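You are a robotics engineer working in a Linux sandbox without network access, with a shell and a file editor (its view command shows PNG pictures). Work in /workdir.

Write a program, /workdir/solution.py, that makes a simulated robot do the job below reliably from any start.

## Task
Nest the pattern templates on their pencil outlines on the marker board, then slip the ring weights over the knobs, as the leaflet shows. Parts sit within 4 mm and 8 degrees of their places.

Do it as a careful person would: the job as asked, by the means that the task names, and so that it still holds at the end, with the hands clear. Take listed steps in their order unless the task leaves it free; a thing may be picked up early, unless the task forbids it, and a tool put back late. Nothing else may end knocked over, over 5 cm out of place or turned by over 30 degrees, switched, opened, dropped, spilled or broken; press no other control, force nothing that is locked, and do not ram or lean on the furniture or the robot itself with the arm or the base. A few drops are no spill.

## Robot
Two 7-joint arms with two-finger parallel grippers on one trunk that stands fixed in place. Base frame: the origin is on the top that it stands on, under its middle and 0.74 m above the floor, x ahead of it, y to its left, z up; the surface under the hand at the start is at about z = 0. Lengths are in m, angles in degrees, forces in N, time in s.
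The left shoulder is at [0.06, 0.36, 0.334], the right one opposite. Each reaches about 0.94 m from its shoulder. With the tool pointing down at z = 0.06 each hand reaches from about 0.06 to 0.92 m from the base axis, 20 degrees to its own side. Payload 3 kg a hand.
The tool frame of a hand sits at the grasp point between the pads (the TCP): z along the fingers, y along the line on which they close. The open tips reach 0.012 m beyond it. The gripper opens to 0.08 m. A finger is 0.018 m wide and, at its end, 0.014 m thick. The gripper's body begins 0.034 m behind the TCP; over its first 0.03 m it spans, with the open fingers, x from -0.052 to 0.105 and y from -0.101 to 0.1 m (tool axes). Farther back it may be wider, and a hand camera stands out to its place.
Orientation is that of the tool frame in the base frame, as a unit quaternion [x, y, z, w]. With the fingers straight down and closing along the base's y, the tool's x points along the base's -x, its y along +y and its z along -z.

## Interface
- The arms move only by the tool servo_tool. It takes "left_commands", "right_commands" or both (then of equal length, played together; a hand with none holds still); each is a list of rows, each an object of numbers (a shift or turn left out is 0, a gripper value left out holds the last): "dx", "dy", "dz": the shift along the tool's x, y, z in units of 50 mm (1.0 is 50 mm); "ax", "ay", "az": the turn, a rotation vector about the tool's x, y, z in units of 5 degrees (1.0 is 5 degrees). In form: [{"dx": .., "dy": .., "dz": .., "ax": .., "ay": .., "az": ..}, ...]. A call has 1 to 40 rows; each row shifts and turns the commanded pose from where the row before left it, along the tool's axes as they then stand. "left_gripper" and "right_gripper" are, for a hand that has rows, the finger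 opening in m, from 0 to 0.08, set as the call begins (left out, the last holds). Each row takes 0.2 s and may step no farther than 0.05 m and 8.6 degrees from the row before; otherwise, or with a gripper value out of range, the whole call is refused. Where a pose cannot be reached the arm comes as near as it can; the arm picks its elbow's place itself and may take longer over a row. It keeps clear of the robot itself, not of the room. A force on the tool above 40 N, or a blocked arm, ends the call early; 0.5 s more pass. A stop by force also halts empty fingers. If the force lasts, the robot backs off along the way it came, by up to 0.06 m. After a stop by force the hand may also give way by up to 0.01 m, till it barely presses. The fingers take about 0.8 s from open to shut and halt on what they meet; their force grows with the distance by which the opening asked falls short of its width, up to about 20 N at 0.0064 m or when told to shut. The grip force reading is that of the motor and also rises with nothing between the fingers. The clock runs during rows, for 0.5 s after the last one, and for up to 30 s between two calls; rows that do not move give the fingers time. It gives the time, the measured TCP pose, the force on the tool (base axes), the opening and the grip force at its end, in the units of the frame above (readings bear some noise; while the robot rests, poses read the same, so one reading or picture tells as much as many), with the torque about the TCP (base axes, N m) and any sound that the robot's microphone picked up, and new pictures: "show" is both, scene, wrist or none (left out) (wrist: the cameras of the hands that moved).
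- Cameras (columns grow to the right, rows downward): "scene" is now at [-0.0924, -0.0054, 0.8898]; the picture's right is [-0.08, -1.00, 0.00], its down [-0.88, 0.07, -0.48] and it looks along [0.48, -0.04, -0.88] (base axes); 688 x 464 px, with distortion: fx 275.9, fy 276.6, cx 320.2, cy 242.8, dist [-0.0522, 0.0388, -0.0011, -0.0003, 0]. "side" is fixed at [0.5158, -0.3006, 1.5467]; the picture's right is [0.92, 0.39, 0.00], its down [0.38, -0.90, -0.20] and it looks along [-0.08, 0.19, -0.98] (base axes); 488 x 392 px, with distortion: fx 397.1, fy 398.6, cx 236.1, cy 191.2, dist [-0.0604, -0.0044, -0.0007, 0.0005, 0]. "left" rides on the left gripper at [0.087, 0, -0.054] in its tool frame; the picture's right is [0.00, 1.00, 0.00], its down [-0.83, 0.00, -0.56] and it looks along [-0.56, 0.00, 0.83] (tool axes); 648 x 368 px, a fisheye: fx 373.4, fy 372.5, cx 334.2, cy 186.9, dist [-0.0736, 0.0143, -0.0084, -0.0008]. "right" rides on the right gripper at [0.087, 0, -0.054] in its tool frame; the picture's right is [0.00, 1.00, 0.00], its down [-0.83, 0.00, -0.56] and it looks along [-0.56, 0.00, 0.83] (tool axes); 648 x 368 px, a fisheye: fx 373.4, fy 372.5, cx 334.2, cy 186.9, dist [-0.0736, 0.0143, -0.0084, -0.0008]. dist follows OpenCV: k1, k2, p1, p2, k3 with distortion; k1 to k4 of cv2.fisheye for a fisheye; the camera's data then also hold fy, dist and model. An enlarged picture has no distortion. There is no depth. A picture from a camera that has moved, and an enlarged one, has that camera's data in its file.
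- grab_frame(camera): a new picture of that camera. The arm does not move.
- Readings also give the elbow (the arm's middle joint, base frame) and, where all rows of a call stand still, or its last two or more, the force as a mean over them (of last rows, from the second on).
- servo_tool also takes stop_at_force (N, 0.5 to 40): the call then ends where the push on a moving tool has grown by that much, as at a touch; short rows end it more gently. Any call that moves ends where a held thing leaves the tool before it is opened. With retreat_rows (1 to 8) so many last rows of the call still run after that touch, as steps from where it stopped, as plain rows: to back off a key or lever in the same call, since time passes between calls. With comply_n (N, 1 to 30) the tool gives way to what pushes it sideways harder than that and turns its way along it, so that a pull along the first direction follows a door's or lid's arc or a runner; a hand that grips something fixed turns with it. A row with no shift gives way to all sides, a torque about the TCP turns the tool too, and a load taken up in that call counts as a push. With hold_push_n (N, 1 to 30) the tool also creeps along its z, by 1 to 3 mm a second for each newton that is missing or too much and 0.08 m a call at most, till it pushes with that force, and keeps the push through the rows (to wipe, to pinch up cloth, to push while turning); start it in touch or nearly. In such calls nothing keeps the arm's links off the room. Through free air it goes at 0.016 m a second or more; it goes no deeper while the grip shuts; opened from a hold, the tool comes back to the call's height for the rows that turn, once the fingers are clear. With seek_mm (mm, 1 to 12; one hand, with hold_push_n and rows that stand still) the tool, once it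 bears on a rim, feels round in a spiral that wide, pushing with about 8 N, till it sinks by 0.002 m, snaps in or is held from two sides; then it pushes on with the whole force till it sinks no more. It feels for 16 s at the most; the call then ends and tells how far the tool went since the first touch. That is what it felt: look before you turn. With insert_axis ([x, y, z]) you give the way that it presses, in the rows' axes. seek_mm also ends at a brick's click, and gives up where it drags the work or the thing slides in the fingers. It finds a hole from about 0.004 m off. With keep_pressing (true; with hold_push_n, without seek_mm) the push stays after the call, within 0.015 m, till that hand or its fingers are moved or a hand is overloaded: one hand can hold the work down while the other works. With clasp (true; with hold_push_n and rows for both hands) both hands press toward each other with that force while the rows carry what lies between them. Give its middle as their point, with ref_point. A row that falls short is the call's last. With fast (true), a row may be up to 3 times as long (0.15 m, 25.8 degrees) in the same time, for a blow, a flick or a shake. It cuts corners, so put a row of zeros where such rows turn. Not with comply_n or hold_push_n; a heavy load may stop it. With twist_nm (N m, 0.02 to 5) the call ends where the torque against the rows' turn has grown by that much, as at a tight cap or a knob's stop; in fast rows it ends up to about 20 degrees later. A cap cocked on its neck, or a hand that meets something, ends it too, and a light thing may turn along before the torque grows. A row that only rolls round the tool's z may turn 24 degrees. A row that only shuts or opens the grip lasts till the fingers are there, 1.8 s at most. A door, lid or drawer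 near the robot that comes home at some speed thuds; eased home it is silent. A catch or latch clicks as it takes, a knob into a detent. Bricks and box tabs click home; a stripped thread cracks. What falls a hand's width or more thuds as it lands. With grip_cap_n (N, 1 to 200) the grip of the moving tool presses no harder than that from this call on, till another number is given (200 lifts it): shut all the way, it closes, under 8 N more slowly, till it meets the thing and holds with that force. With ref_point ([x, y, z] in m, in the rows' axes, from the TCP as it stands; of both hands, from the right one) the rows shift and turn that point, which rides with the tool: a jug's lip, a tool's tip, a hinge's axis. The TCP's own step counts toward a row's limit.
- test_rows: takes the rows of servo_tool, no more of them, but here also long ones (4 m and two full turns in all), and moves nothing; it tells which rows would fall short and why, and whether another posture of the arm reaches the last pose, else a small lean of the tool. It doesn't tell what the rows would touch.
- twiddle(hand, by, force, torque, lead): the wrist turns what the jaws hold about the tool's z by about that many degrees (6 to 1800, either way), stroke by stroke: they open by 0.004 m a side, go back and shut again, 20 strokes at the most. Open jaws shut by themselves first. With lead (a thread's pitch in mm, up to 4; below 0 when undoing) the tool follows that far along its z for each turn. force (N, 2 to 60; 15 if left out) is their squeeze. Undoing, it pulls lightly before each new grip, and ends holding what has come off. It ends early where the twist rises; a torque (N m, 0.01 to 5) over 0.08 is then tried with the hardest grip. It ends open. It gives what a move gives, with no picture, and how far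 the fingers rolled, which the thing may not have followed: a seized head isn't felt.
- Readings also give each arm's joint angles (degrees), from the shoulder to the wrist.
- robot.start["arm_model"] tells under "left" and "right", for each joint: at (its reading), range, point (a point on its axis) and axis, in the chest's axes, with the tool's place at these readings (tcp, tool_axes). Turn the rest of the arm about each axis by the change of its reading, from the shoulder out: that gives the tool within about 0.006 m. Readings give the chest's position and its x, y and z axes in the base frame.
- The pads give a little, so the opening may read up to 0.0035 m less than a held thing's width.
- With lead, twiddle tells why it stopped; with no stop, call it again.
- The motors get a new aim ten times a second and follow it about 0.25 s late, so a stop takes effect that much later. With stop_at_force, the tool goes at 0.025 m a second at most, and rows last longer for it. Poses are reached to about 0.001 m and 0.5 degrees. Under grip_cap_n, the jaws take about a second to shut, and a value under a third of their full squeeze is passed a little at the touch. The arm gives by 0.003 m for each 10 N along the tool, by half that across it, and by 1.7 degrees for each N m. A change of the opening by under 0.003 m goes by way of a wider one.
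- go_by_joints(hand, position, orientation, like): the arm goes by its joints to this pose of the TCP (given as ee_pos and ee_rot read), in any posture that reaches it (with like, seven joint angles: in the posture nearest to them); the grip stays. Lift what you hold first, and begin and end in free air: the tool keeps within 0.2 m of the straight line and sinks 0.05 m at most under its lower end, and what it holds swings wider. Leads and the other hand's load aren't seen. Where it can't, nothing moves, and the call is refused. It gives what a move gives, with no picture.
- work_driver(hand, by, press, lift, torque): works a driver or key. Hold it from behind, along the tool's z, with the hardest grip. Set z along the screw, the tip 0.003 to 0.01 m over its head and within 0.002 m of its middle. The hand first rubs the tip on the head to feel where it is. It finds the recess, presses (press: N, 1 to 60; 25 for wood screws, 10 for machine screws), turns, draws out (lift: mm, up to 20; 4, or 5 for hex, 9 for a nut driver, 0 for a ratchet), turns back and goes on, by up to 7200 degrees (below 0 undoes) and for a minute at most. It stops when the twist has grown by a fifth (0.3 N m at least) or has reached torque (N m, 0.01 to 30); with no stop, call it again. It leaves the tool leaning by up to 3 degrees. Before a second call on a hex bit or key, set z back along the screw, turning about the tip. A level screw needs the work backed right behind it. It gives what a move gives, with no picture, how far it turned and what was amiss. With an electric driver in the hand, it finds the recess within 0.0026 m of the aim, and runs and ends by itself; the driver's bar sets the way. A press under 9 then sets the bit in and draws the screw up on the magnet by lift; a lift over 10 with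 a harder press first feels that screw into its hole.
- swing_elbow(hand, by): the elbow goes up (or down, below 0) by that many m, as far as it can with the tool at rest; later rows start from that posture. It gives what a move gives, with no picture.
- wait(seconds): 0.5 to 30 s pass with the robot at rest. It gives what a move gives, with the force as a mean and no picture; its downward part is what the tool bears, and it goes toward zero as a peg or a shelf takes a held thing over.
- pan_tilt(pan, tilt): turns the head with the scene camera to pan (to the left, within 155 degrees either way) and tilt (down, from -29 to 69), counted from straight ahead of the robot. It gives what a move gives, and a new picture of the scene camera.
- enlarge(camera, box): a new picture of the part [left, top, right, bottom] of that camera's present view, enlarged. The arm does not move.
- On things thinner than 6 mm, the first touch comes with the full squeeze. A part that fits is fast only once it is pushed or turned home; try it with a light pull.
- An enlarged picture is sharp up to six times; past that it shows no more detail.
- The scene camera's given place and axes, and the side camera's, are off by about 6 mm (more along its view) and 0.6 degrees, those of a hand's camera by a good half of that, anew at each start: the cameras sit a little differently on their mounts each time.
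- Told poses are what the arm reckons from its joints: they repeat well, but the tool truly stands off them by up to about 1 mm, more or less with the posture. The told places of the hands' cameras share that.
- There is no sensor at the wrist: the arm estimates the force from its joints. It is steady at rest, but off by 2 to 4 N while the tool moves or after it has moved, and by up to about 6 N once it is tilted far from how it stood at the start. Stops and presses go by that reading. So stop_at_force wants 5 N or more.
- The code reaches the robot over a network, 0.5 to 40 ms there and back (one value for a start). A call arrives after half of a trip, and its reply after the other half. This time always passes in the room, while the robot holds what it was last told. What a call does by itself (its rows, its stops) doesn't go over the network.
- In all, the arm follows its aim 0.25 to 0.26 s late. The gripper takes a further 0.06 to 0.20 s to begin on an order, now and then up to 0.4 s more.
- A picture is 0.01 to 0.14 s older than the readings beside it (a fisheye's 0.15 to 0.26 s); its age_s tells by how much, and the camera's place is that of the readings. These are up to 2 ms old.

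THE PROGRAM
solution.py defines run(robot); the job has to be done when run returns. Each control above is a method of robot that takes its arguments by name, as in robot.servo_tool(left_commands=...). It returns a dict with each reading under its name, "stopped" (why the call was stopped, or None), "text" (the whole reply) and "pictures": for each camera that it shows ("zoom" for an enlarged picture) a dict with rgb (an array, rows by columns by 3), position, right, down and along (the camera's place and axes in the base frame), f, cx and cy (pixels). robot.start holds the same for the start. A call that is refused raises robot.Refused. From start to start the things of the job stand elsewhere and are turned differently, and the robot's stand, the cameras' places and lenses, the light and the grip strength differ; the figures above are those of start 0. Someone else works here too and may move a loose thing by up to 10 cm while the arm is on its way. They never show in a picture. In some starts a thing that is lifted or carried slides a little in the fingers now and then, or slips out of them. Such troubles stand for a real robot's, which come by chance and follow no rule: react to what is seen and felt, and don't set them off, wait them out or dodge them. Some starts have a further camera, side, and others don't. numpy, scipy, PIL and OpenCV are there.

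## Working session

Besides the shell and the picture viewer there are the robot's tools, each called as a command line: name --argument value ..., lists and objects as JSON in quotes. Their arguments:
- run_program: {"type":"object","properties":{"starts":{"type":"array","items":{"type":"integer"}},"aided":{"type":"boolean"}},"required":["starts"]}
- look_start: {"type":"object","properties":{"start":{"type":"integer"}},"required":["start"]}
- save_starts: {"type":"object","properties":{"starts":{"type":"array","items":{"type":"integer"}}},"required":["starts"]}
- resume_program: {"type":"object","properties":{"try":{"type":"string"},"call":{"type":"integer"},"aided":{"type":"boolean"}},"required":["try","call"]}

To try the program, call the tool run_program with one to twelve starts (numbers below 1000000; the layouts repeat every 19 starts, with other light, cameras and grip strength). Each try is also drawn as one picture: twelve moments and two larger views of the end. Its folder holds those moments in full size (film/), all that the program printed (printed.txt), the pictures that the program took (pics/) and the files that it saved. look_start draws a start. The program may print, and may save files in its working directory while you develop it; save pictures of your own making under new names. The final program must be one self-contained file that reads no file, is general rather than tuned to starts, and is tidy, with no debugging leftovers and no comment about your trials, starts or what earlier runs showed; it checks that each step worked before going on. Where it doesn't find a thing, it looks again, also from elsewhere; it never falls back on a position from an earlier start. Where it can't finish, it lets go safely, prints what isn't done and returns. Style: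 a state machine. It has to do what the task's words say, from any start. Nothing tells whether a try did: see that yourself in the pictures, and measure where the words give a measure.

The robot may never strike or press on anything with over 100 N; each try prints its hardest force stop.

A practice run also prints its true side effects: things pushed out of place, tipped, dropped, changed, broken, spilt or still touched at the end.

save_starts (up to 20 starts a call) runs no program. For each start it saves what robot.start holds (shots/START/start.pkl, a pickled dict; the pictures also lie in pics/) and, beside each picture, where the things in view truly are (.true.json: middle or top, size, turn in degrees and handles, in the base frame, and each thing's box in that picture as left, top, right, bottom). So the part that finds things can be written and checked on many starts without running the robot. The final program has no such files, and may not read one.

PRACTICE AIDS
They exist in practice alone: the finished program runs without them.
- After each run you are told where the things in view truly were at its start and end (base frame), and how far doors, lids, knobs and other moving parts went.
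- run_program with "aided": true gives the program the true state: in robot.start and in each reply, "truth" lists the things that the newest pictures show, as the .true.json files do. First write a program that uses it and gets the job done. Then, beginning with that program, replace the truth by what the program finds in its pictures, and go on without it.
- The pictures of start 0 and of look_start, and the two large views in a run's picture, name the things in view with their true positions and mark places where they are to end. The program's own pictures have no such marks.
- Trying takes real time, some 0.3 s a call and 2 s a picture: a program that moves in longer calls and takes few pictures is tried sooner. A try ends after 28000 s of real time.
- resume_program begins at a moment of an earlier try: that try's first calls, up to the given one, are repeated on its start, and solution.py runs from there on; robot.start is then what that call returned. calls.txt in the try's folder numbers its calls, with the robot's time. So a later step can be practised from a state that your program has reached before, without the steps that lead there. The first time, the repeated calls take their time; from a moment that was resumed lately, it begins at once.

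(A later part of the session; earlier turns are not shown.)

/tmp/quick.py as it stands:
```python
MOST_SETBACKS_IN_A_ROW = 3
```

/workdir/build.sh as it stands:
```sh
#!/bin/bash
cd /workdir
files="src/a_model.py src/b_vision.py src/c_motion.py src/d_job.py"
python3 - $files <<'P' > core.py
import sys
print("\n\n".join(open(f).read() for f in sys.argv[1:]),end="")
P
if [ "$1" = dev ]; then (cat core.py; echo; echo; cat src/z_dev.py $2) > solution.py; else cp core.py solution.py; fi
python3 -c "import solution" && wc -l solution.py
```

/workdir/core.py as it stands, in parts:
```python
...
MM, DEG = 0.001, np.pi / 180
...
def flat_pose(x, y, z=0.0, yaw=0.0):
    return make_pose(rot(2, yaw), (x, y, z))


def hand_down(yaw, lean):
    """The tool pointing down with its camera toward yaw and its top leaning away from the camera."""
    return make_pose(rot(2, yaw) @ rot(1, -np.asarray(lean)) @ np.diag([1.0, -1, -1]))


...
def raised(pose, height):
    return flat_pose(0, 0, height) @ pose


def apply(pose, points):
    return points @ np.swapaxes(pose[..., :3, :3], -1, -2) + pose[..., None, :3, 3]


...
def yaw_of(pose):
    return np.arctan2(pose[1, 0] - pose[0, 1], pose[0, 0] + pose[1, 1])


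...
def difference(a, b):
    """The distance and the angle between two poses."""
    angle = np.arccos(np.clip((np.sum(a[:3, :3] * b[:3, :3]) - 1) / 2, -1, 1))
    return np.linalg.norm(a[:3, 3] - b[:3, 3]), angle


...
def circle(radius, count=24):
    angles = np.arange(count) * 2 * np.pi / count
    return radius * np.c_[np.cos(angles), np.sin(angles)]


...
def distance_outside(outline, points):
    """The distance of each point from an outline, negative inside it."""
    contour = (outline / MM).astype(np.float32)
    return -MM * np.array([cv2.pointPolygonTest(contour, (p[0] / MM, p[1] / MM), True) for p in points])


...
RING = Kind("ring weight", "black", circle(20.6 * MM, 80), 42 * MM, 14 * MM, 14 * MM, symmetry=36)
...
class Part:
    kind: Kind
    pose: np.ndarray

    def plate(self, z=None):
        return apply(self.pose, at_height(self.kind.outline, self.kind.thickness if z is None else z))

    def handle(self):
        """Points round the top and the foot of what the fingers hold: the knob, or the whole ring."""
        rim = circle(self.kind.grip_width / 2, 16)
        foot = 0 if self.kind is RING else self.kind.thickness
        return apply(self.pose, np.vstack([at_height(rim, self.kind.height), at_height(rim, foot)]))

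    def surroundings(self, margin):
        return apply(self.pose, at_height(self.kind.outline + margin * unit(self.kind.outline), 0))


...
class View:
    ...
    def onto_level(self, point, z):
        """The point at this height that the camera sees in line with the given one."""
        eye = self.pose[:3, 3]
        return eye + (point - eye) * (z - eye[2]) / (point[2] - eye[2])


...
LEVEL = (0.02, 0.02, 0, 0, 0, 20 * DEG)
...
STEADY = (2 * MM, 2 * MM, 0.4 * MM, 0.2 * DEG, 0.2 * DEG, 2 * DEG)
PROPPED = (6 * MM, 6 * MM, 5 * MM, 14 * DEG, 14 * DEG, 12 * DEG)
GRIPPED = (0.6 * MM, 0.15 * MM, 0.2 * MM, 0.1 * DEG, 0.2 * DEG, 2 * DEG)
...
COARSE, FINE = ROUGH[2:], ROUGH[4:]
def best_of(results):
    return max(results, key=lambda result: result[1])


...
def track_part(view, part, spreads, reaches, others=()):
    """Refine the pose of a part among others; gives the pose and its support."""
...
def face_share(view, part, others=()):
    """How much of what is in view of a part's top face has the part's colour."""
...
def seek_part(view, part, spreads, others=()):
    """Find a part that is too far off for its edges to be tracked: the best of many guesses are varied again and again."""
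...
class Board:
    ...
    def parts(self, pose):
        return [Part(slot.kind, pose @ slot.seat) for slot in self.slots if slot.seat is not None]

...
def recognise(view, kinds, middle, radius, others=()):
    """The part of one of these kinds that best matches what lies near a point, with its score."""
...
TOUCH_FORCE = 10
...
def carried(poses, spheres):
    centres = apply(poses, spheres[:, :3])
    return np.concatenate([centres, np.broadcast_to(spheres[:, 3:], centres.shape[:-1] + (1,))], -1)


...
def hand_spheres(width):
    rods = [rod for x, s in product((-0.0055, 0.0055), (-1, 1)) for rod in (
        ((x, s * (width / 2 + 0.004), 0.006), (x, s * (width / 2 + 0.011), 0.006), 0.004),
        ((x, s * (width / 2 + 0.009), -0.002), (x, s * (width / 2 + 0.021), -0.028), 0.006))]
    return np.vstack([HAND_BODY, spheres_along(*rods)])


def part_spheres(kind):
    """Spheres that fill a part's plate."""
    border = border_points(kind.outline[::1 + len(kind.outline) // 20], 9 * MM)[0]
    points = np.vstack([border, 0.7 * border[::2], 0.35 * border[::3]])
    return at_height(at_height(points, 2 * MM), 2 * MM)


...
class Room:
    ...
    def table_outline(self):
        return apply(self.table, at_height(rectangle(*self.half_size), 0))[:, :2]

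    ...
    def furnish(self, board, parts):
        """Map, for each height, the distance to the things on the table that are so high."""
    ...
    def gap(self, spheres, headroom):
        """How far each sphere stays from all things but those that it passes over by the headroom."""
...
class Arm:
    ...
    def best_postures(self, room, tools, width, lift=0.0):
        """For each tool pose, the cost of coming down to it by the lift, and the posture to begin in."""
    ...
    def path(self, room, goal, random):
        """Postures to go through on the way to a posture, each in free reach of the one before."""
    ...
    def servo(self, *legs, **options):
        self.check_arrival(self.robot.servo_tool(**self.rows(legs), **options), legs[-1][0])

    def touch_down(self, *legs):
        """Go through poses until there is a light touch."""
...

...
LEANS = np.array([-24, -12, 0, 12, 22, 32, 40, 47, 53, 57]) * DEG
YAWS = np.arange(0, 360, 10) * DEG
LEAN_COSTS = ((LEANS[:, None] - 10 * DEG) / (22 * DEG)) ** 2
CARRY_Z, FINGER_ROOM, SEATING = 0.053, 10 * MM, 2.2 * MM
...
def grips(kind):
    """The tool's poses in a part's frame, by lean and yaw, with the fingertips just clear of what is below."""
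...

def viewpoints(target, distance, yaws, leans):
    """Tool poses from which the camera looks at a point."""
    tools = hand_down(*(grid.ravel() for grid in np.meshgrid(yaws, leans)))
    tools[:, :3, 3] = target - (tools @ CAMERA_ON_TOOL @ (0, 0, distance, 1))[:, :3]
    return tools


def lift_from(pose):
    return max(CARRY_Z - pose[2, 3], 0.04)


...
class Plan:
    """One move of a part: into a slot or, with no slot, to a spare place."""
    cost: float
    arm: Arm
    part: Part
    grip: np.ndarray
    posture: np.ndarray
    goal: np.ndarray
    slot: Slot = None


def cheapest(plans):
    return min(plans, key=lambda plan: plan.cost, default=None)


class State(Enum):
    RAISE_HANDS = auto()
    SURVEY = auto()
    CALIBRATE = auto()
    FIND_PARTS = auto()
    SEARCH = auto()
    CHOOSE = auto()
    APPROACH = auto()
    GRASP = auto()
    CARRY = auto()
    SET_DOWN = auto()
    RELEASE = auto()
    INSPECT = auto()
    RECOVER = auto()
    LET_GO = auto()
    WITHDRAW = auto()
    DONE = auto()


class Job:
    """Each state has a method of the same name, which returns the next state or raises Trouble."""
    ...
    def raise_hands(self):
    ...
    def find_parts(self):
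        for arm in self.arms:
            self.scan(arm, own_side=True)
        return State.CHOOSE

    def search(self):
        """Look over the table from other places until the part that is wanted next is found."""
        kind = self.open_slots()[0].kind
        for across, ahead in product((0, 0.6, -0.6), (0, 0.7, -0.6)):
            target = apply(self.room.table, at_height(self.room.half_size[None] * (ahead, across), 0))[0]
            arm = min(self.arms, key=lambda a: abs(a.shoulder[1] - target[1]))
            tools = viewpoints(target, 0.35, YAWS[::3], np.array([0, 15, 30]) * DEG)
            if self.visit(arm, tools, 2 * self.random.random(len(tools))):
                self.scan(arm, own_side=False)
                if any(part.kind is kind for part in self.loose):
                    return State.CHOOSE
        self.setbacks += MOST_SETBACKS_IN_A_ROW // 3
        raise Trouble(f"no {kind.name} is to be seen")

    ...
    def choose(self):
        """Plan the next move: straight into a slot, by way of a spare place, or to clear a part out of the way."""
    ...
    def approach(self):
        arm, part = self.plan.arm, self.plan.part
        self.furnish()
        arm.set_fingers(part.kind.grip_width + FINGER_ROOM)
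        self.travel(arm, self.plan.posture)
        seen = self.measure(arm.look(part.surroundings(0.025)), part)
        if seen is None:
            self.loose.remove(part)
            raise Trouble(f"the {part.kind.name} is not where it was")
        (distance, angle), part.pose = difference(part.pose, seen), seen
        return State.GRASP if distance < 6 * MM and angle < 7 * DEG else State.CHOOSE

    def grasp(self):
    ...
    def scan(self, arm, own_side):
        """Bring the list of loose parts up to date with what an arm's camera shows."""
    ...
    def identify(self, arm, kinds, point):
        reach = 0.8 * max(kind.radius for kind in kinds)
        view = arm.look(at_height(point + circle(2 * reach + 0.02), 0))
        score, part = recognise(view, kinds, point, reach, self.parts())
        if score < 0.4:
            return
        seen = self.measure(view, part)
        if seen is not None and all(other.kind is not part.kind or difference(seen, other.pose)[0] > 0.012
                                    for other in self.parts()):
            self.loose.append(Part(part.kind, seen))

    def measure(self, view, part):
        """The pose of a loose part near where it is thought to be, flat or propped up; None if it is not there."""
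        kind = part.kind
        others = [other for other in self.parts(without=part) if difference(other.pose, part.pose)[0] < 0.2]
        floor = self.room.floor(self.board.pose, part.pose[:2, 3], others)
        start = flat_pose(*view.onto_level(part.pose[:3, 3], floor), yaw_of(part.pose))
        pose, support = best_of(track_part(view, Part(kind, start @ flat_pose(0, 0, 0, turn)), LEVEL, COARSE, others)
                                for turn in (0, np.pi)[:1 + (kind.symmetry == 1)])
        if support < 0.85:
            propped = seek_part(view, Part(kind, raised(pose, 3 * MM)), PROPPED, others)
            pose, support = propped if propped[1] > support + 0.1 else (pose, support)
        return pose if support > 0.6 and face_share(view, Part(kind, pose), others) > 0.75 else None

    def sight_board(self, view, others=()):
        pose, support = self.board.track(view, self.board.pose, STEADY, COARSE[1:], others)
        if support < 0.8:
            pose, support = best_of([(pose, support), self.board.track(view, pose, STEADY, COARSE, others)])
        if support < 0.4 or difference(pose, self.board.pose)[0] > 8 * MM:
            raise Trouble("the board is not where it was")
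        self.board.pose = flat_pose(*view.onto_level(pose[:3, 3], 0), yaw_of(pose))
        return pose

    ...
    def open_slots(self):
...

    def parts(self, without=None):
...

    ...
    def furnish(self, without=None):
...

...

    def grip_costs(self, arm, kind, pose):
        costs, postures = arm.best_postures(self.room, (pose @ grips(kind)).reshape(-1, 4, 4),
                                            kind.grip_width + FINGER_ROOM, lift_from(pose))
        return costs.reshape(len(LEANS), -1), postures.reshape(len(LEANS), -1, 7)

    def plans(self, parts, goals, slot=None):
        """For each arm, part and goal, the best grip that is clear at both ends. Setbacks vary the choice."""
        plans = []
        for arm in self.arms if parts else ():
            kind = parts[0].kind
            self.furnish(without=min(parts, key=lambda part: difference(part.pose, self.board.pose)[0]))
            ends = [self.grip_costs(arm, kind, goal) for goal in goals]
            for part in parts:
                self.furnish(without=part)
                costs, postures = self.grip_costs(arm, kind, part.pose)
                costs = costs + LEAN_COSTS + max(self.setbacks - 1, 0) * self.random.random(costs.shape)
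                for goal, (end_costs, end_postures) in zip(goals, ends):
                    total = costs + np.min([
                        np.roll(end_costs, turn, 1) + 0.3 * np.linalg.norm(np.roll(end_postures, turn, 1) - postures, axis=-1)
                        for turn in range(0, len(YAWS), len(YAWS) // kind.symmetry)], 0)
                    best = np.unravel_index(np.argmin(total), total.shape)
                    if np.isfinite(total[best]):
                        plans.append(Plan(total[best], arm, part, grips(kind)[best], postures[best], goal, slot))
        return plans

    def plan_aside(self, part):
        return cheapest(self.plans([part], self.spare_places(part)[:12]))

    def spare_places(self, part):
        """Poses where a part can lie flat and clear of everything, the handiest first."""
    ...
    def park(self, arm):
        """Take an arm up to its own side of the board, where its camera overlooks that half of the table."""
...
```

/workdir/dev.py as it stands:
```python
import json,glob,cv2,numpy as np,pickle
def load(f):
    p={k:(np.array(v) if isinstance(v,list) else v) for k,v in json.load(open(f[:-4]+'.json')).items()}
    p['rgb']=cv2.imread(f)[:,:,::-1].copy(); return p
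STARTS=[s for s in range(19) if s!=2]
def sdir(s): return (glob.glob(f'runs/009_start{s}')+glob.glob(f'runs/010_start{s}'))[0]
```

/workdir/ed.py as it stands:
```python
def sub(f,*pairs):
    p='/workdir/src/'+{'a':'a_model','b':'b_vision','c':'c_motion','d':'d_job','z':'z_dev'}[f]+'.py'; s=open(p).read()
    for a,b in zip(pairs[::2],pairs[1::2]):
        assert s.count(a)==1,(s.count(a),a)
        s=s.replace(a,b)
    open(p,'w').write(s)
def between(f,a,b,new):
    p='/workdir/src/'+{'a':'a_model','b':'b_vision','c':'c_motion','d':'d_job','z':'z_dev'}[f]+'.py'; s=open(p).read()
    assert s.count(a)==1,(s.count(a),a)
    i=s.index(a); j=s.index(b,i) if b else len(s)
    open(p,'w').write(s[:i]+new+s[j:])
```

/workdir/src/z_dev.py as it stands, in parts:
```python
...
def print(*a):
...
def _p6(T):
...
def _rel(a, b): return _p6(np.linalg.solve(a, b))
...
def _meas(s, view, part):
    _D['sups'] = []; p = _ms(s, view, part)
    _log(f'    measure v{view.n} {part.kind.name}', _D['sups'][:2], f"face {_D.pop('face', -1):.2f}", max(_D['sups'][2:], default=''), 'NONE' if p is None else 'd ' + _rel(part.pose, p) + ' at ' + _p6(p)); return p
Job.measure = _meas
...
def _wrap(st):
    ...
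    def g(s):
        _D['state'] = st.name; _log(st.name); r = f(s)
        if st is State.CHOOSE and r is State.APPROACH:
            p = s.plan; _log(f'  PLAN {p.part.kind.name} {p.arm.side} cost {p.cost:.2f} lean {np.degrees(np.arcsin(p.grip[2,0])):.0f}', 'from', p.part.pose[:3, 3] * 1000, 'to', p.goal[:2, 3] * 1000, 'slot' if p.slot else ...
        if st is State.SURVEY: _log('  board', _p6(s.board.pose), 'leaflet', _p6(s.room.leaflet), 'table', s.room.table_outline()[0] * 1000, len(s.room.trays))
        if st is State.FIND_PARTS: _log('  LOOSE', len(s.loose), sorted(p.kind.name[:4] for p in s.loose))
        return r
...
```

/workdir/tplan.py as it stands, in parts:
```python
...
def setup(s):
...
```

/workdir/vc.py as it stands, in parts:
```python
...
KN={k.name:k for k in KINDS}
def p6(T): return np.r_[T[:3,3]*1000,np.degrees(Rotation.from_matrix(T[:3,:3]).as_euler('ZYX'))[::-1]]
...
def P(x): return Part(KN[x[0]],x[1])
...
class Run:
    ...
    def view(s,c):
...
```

```bash
cd /workdir && cp core.py keep/core_019.py && python3 - <<'E'
from ed import *
sub('a','''    kind: Kind
    pose: np.ndarray

    def plate(''','''    kind: Kind
    pose: np.ndarray
    certainty: float = 1.0

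    def plate(''')
sub('b','''PROPPED = (''','''SHIFTED = (7 * MM, 7 * MM, 0.01 * MM, 0.01 * DEG, 0.01 * DEG, 12 * DEG)
PROPPED = (''')
between('d','    def measure(self','    def sight_board','''    def measure(self, view, part):
        """A loose part as it is seen near where it is thought to be, flat or propped up; None if it is not there."""
        kind = part.kind
        others = [other for other in self.parts(without=part) if difference(other.pose, part.pose)[0] < 0.2]
        floor = self.room.floor(self.board.pose, part.pose[:2, 3], others)
        start = flat_pose(*view.onto_level(part.pose[:3, 3], floor), yaw_of(part.pose))
        pose, support = best_of(track_part(view, Part(kind, start @ flat_pose(0, 0, 0, turn)), LEVEL, COARSE, others)
                                for turn in (0, np.pi)[:1 + (kind.symmetry == 1)])
        for spreads, height, handicap in ((SHIFTED, 0, 0.05), (PROPPED, 3 * MM, 0.3 if kind is RING else 0.15)):
            if support < min(0.85, 1 - handicap):
                found, found_support = seek_part(view, Part(kind, raised(pose, height)), spreads, others)
                pose, support = best_of([(pose, support), (found, found_support - handicap)])
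        seen = Part(kind, pose, support)
        return seen if support > (0.5 if kind is RING else 0.6) and face_share(view, seen, others) > 0.75 else None

''')
sub('d','''        if seen is not None and all(other.kind is not part.kind or difference(seen, other.pose)[0] > 0.012
                                    for other in self.parts()):
            self.loose.append(Part(part.kind, seen))
''','''        if seen and all(other.kind is not seen.kind or difference(seen.pose, other.pose)[0] > 0.012 for other in self.parts()):
            self.loose.append(seen)

    def weed_out(self):
        """Where more parts of a kind are listed than the job has left, the uncertain ones are mistakes."""
        for part in sorted(self.loose, key=lambda p: p.certainty):
            listed, wanted = (sum(x.kind is part.kind for x in things) for things in (self.loose, self.open_slots()))
            if part.certainty < 0.8 and listed > wanted:
                self.loose.remove(part)
''','''            self.scan(arm, own_side=True)
''','''            self.scan(arm, own_side=True)
        self.weed_out()
''','''                self.scan(arm, own_side=False)
''','''                self.scan(arm, own_side=False)
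                self.weed_out()
''','''        (distance, angle), part.pose = difference(part.pose, seen), seen
        return State.GRASP if distance < 6 * MM and angle < 7 * DEG else State.CHOOSE
''','''        distance, angle = difference(part.pose, seen.pose)
        part.pose, part.certainty = seen.pose, seen.certainty
        self.furnish(without=part)
        clear = np.isfinite(self.grip_costs(arm, part.kind, part.pose, self.plan.grip)[0])
        if distance > (6 * MM if clear else 1.5 * MM) or angle > 7 * DEG:
            return State.CHOOSE
        return State.DRAG if self.plan.by_bore else State.GRASP

    def drag(self):
        arm, part = self.plan.arm, self.plan.part
        start, end, lift = part.pose @ self.plan.grip, self.plan.goal @ self.plan.grip, lift_from(part.pose)
        arm.touch_down((raised(start, lift - 0.01), 0.01), (raised(start, 0.008), 0.005), (start, 0.002))
        arm.servo((raised(end, arm.commanded[2, 3] - end[2, 3]), 0.003), stop_at_force=1.5 * TOUCH_FORCE)
        part.pose = self.plan.goal
        arm.servo((raised(arm.tool, lift), 0.008))
        return State.CHOOSE
''','''    GRASP = auto()
''','''    DRAG = auto()
    GRASP = auto()
''','''    slot: Slot = None

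''','''    slot: Slot = None
    by_bore: bool = False

''','''    """One move of a part: into a slot or, with no slot, to a spare place."""''',
'''    """One move of a part: into a slot or, with no slot, to a spare place; a ring may be drawn there by its bore."""''',
'''def viewpoints(''','''def hooks():
    """The tool's poses in a ring's frame that put the lowest edge of one open finger into the bore."""
    lean, yaw, side = np.meshgrid(LEANS[-5:], YAWS[::2], (1, -1))
    edge = np.stack(np.broadcast_arrays(-0.009, side * ((RING.grip_width + FINGER_ROOM) / 2 + 0.007), 0.010), -1)
    poses = hand_down(yaw, lean)
    poses[..., :3, 3] = (0, 0, RING.thickness - 3.5 * MM) - apply(poses, edge[..., None, :])[..., 0, :]
    return poses


def viewpoints(''')
between('d','    def grip_costs(','    def plans(','''    def grip_costs(self, arm, kind, pose, tools):
        """The costs and postures for tool poses that are given in the frame of a part."""
        costs, postures = arm.best_postures(self.room, (pose @ tools).reshape(-1, 4, 4),
                                            kind.grip_width + FINGER_ROOM, lift_from(pose))
        return costs.reshape(tools.shape[:-2]), postures.reshape(*tools.shape[:-2], 7)

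''')
sub('d','self.grip_costs(arm, kind, goal) for','self.grip_costs(arm, kind, goal, grips(kind)) for',
'self.grip_costs(arm, kind, part.pose)\n','self.grip_costs(arm, kind, part.pose, grips(kind))\n',
'''        return cheapest(self.plans([part], self.spare_places(part)[:12]))
''','''        return cheapest(self.plans([part], self.spare_places(part)[:12]) or self.drags(part))

    def drags(self, part):
        """Plans to draw a ring that the fingers cannot get round to a place close by where they can."""
        room, plans = self.room, []
        self.furnish(without=part)
        for step, arm in product(np.vstack([circle(0.04, 12), circle(0.08, 12)]), self.arms) if part.kind is RING else ():
            way = np.array([flat_pose(*share * step) @ part.pose for share in np.linspace(0.2, 1, 9)])
            if (room.gap(carried(raised(way, MM), part_spheres(RING)), 0).min() > -3 * MM
                    and distance_outside(room.table_outline(), way[-1:, :2, 3])[0] < -0.04):
                onward = self.grip_costs(arm, RING, way[-1], grips(RING))[0] + LEAN_COSTS
                if np.isfinite(onward).sum() > 8:
                    (costs, postures), (end_costs, _) = (self.grip_costs(arm, RING, pose, hooks()) for pose in (part.pose, way[-1]))
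                    total = costs + end_costs + np.sort(onward, None)[8]
                    best = np.unravel_index(np.argmin(total), total.shape)
                    if np.isfinite(total[best]):
                        plans.append(Plan(total[best], arm, part, hooks()[best], postures[best], way[-1], by_bore=True))
        return plans
''')
sub('z',"'d ' + _rel(part.pose, p) + ' at ' + _p6(p)","f'c {p.certainty:.2f} d ' + _rel(part.pose, p.pose) + ' at ' + _p6(p.pose)",
"'slot' if p.slot else 'SPARE'","'slot' if p.slot else 'DRAG' if p.by_bore else 'SPARE'")
E
./build.sh dev /tmp/quick.py; cat > /tmp/t5.py <<'E'
import sys; sys.path.insert(0,'/workdir')
from tplan import *
J=setup(5); J.raise_hands(); J.parked=set(); J.furnish()
for a in J.arms: J.park(a)
for s in J.board.slots[:-1]: s.seat=s.pose
h=hooks().reshape(-1,4,4); print('lowest', np.unique((lambda c:(c[...,2]-c[...,3]).min(1))(carried(h,hand_spheres(.052))).round(4)))
for name,pose in (('flat',flat_pose(.2048,-.3752,0)),('flat',flat_pose(.200,-.373,0)),('corner',flat_pose(.21,-.312,.006)),('corner',flat_pose(.419,-.05,.006))):
    p=Part(RING,pose); J.loose=[p]; J.furnish(without=p); t=time.time()
    J.choose(); p=J.plan; print(name,p.arm.side,p.by_bore,p.cost,p.goal[:3,3],np.degrees(np.arcsin(p.grip[2,0])),p.grip[:3,3],np.degrees(p.posture).round(),time.time()-t)
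E
python3 /tmp/t5.py
```

```text
1847 solution.py
lowest [0.008 0.012 0.012]
flat right True 16.78862523560518 [ 0.285 -0.375  0.   ] 47.0 [0.001 0.033 0.024] [-47.   3.  50. 169.   1.  57.   3.] 7.21140193939209
flat right True 23.935936252034587 [ 0.235 -0.393  0.   ] 47.0 [ 0.022 -0.025  0.024] [ 86.   4. -77. 171. -25.  53.  -9.] 7.898357629776001
corner right True 5.699242275265993 [ 0.279 -0.272  0.006] 57.00000000000001 [-0.008  0.032  0.023] [  5.  12.  18. 159.   1.  66.   4.] 11.141854763031006
corner right True 1.9248360673070315 [ 0.379 -0.119  0.006] 32.0 [-0.023  0.024  0.024] [ 40.  29.   4. 117.   0.  66.   4.] 14.20675778388977
```

```bash
cd /workdir && python3 - <<'E'
from ed import *
sub('d','(PROPPED, 3 * MM, 0.3 if kind is RING else 0.15)):\n            if support < min(0.85, 1 - handicap):','(PROPPED, 3 * MM, 0.2)):\n            if support < 0.8:',
'support > (0.5 if kind is RING else 0.6) and face_share(view, seen','support > 0.6 and face_share(view, seen')
E
./build.sh dev /tmp/quick.py; cat > tmeas.py <<'E'
# redo recognise+measure for all 'rec' cases whose first flat fit was poor
from vc import *
import re,types
for d in sys.argv[1:]:
    R=Run(d)
    for i,c in enumerate(R.cases):
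        if c['what']=='rec' and i+1<len(R.cases) and R.cases[i+1]['n']==c['n']:
            firsts=[x for x in R.cases[i+1:i+3] if x['n']==c['n'] and x['what']=='part']
            if max(x['args'][-1] for x in firsts)>.85: continue
            v=R.view(c); a=c['args']; others=[P(x) for x in a[3]]
            sc,p=recognise(v,[KN[k] for k in a[0]],a[1],a[2],others)
            J=types.SimpleNamespace(parts=lambda without=None:others,board=types.SimpleNamespace(pose=None),room=types.SimpleNamespace(floor=lambda *x:firsts[0]['args'][0][1][2,3]))
            m=Job.measure(J,v,p); print(d,c['n'],p.kind.name[:5],round(sc,2),round(max(x['args'][-1] for x in firsts),2),m and (round(m.certainty,2),p6(m.pose).round(1)))
E
python3 tmeas.py 019_14 019_5 019_4 019_12 019_17 017_0 | cut -c1-150
```

```text
1847 solution.py
019_14 56 plack 0.42 0.49 None
019_14 62 ring  0.94 0.79 (np.float64(0.79), array([149.6,  53.4,  -0. ,   0. ,  -0. ,   0. ]))
019_14 76 plack 0.49 0.49 None
019_14 78 plack 0.41 0.46 None
019_14 80 plack 0.45 0.71 None
019_14 88 ring  0.64 0.11 (np.float64(0.93), array([ 265.3, -523.2,    6. ,    0. ,   -0. ,    0.2]))
019_14 129 pocke 0.98 0.72 (np.float64(0.79), array([442.2, 266.8,  14.5,   0.5,   7. ,  99.1]))
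019_14 131 plack 0.42 0.49 None
019_14 135 plack 0.44 0.65 None
019_14 174 plack 0.43 0.49 None
019_14 178 plack 0.44 0.71 None
019_14 237 plack 0.45 0.65 None
019_14 251 plack 0.45 0.63 None
019_5 64 ring  0.93 0.71 (np.float64(0.73), array([120. , 584.8,   1.2,  -0.4,  -5.9,  -2.9]))
019_5 86 ring  0.92 0.7 (np.float64(0.7), array([ 204.8, -375.2,   -0.1,    3.2,   -2. ,   -1.2]))
019_5 88 ring  0.59 0.42 None
019_5 365 plack 0.44 0.42 None
019_5 373 ring  0.61 0.4 None
019_5 437 pocke 0.45 0.5 None
019_5 439 ring  0.93 0.69 (np.float64(0.7), array([119.3, 584.4,   0.2,  -0.3,  -5.6,  -0.7]))
019_5 445 ring  0.61 0.39 None
019_5 499 pocke 0.45 0.57 None
019_5 505 ring  0.61 0.41 None
019_5 523 pocke 0.45 0.55 None
019_5 527 plack 0.43 0.51 None
019_5 531 ring  0.61 0.4 None
019_5 549 pocke 0.46 0.55 None
019_5 555 ring  0.62 0.39 None
019_4 56 plack 0.41 0.49 None
019_4 167 plack 0.41 0.49 None
019_12 56 plack 0.44 0.49 None
019_12 76 plack 0.61 0.59 None
019_12 78 plack 0.61 0.63 None
019_12 80 plack 0.58 0.71 None
019_17 56 plack 0.43 0.51 None
019_17 76 plack 0.43 0.48 None
019_17 84 ring  0.91 0.78 (np.float64(0.78), array([  96.4, -513.4,   -0. ,    0. ,   -0. ,    0. ]))
019_17 126 plack 0.43 0.52 None
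019_17 130 plack 0.43 0.49 None
017_0 84 ring  0.92 0.7 (np.float64(0.7), array([ 182. , -254.7,   -1.3,   -2.2,   -3.5,    0.5]))
```

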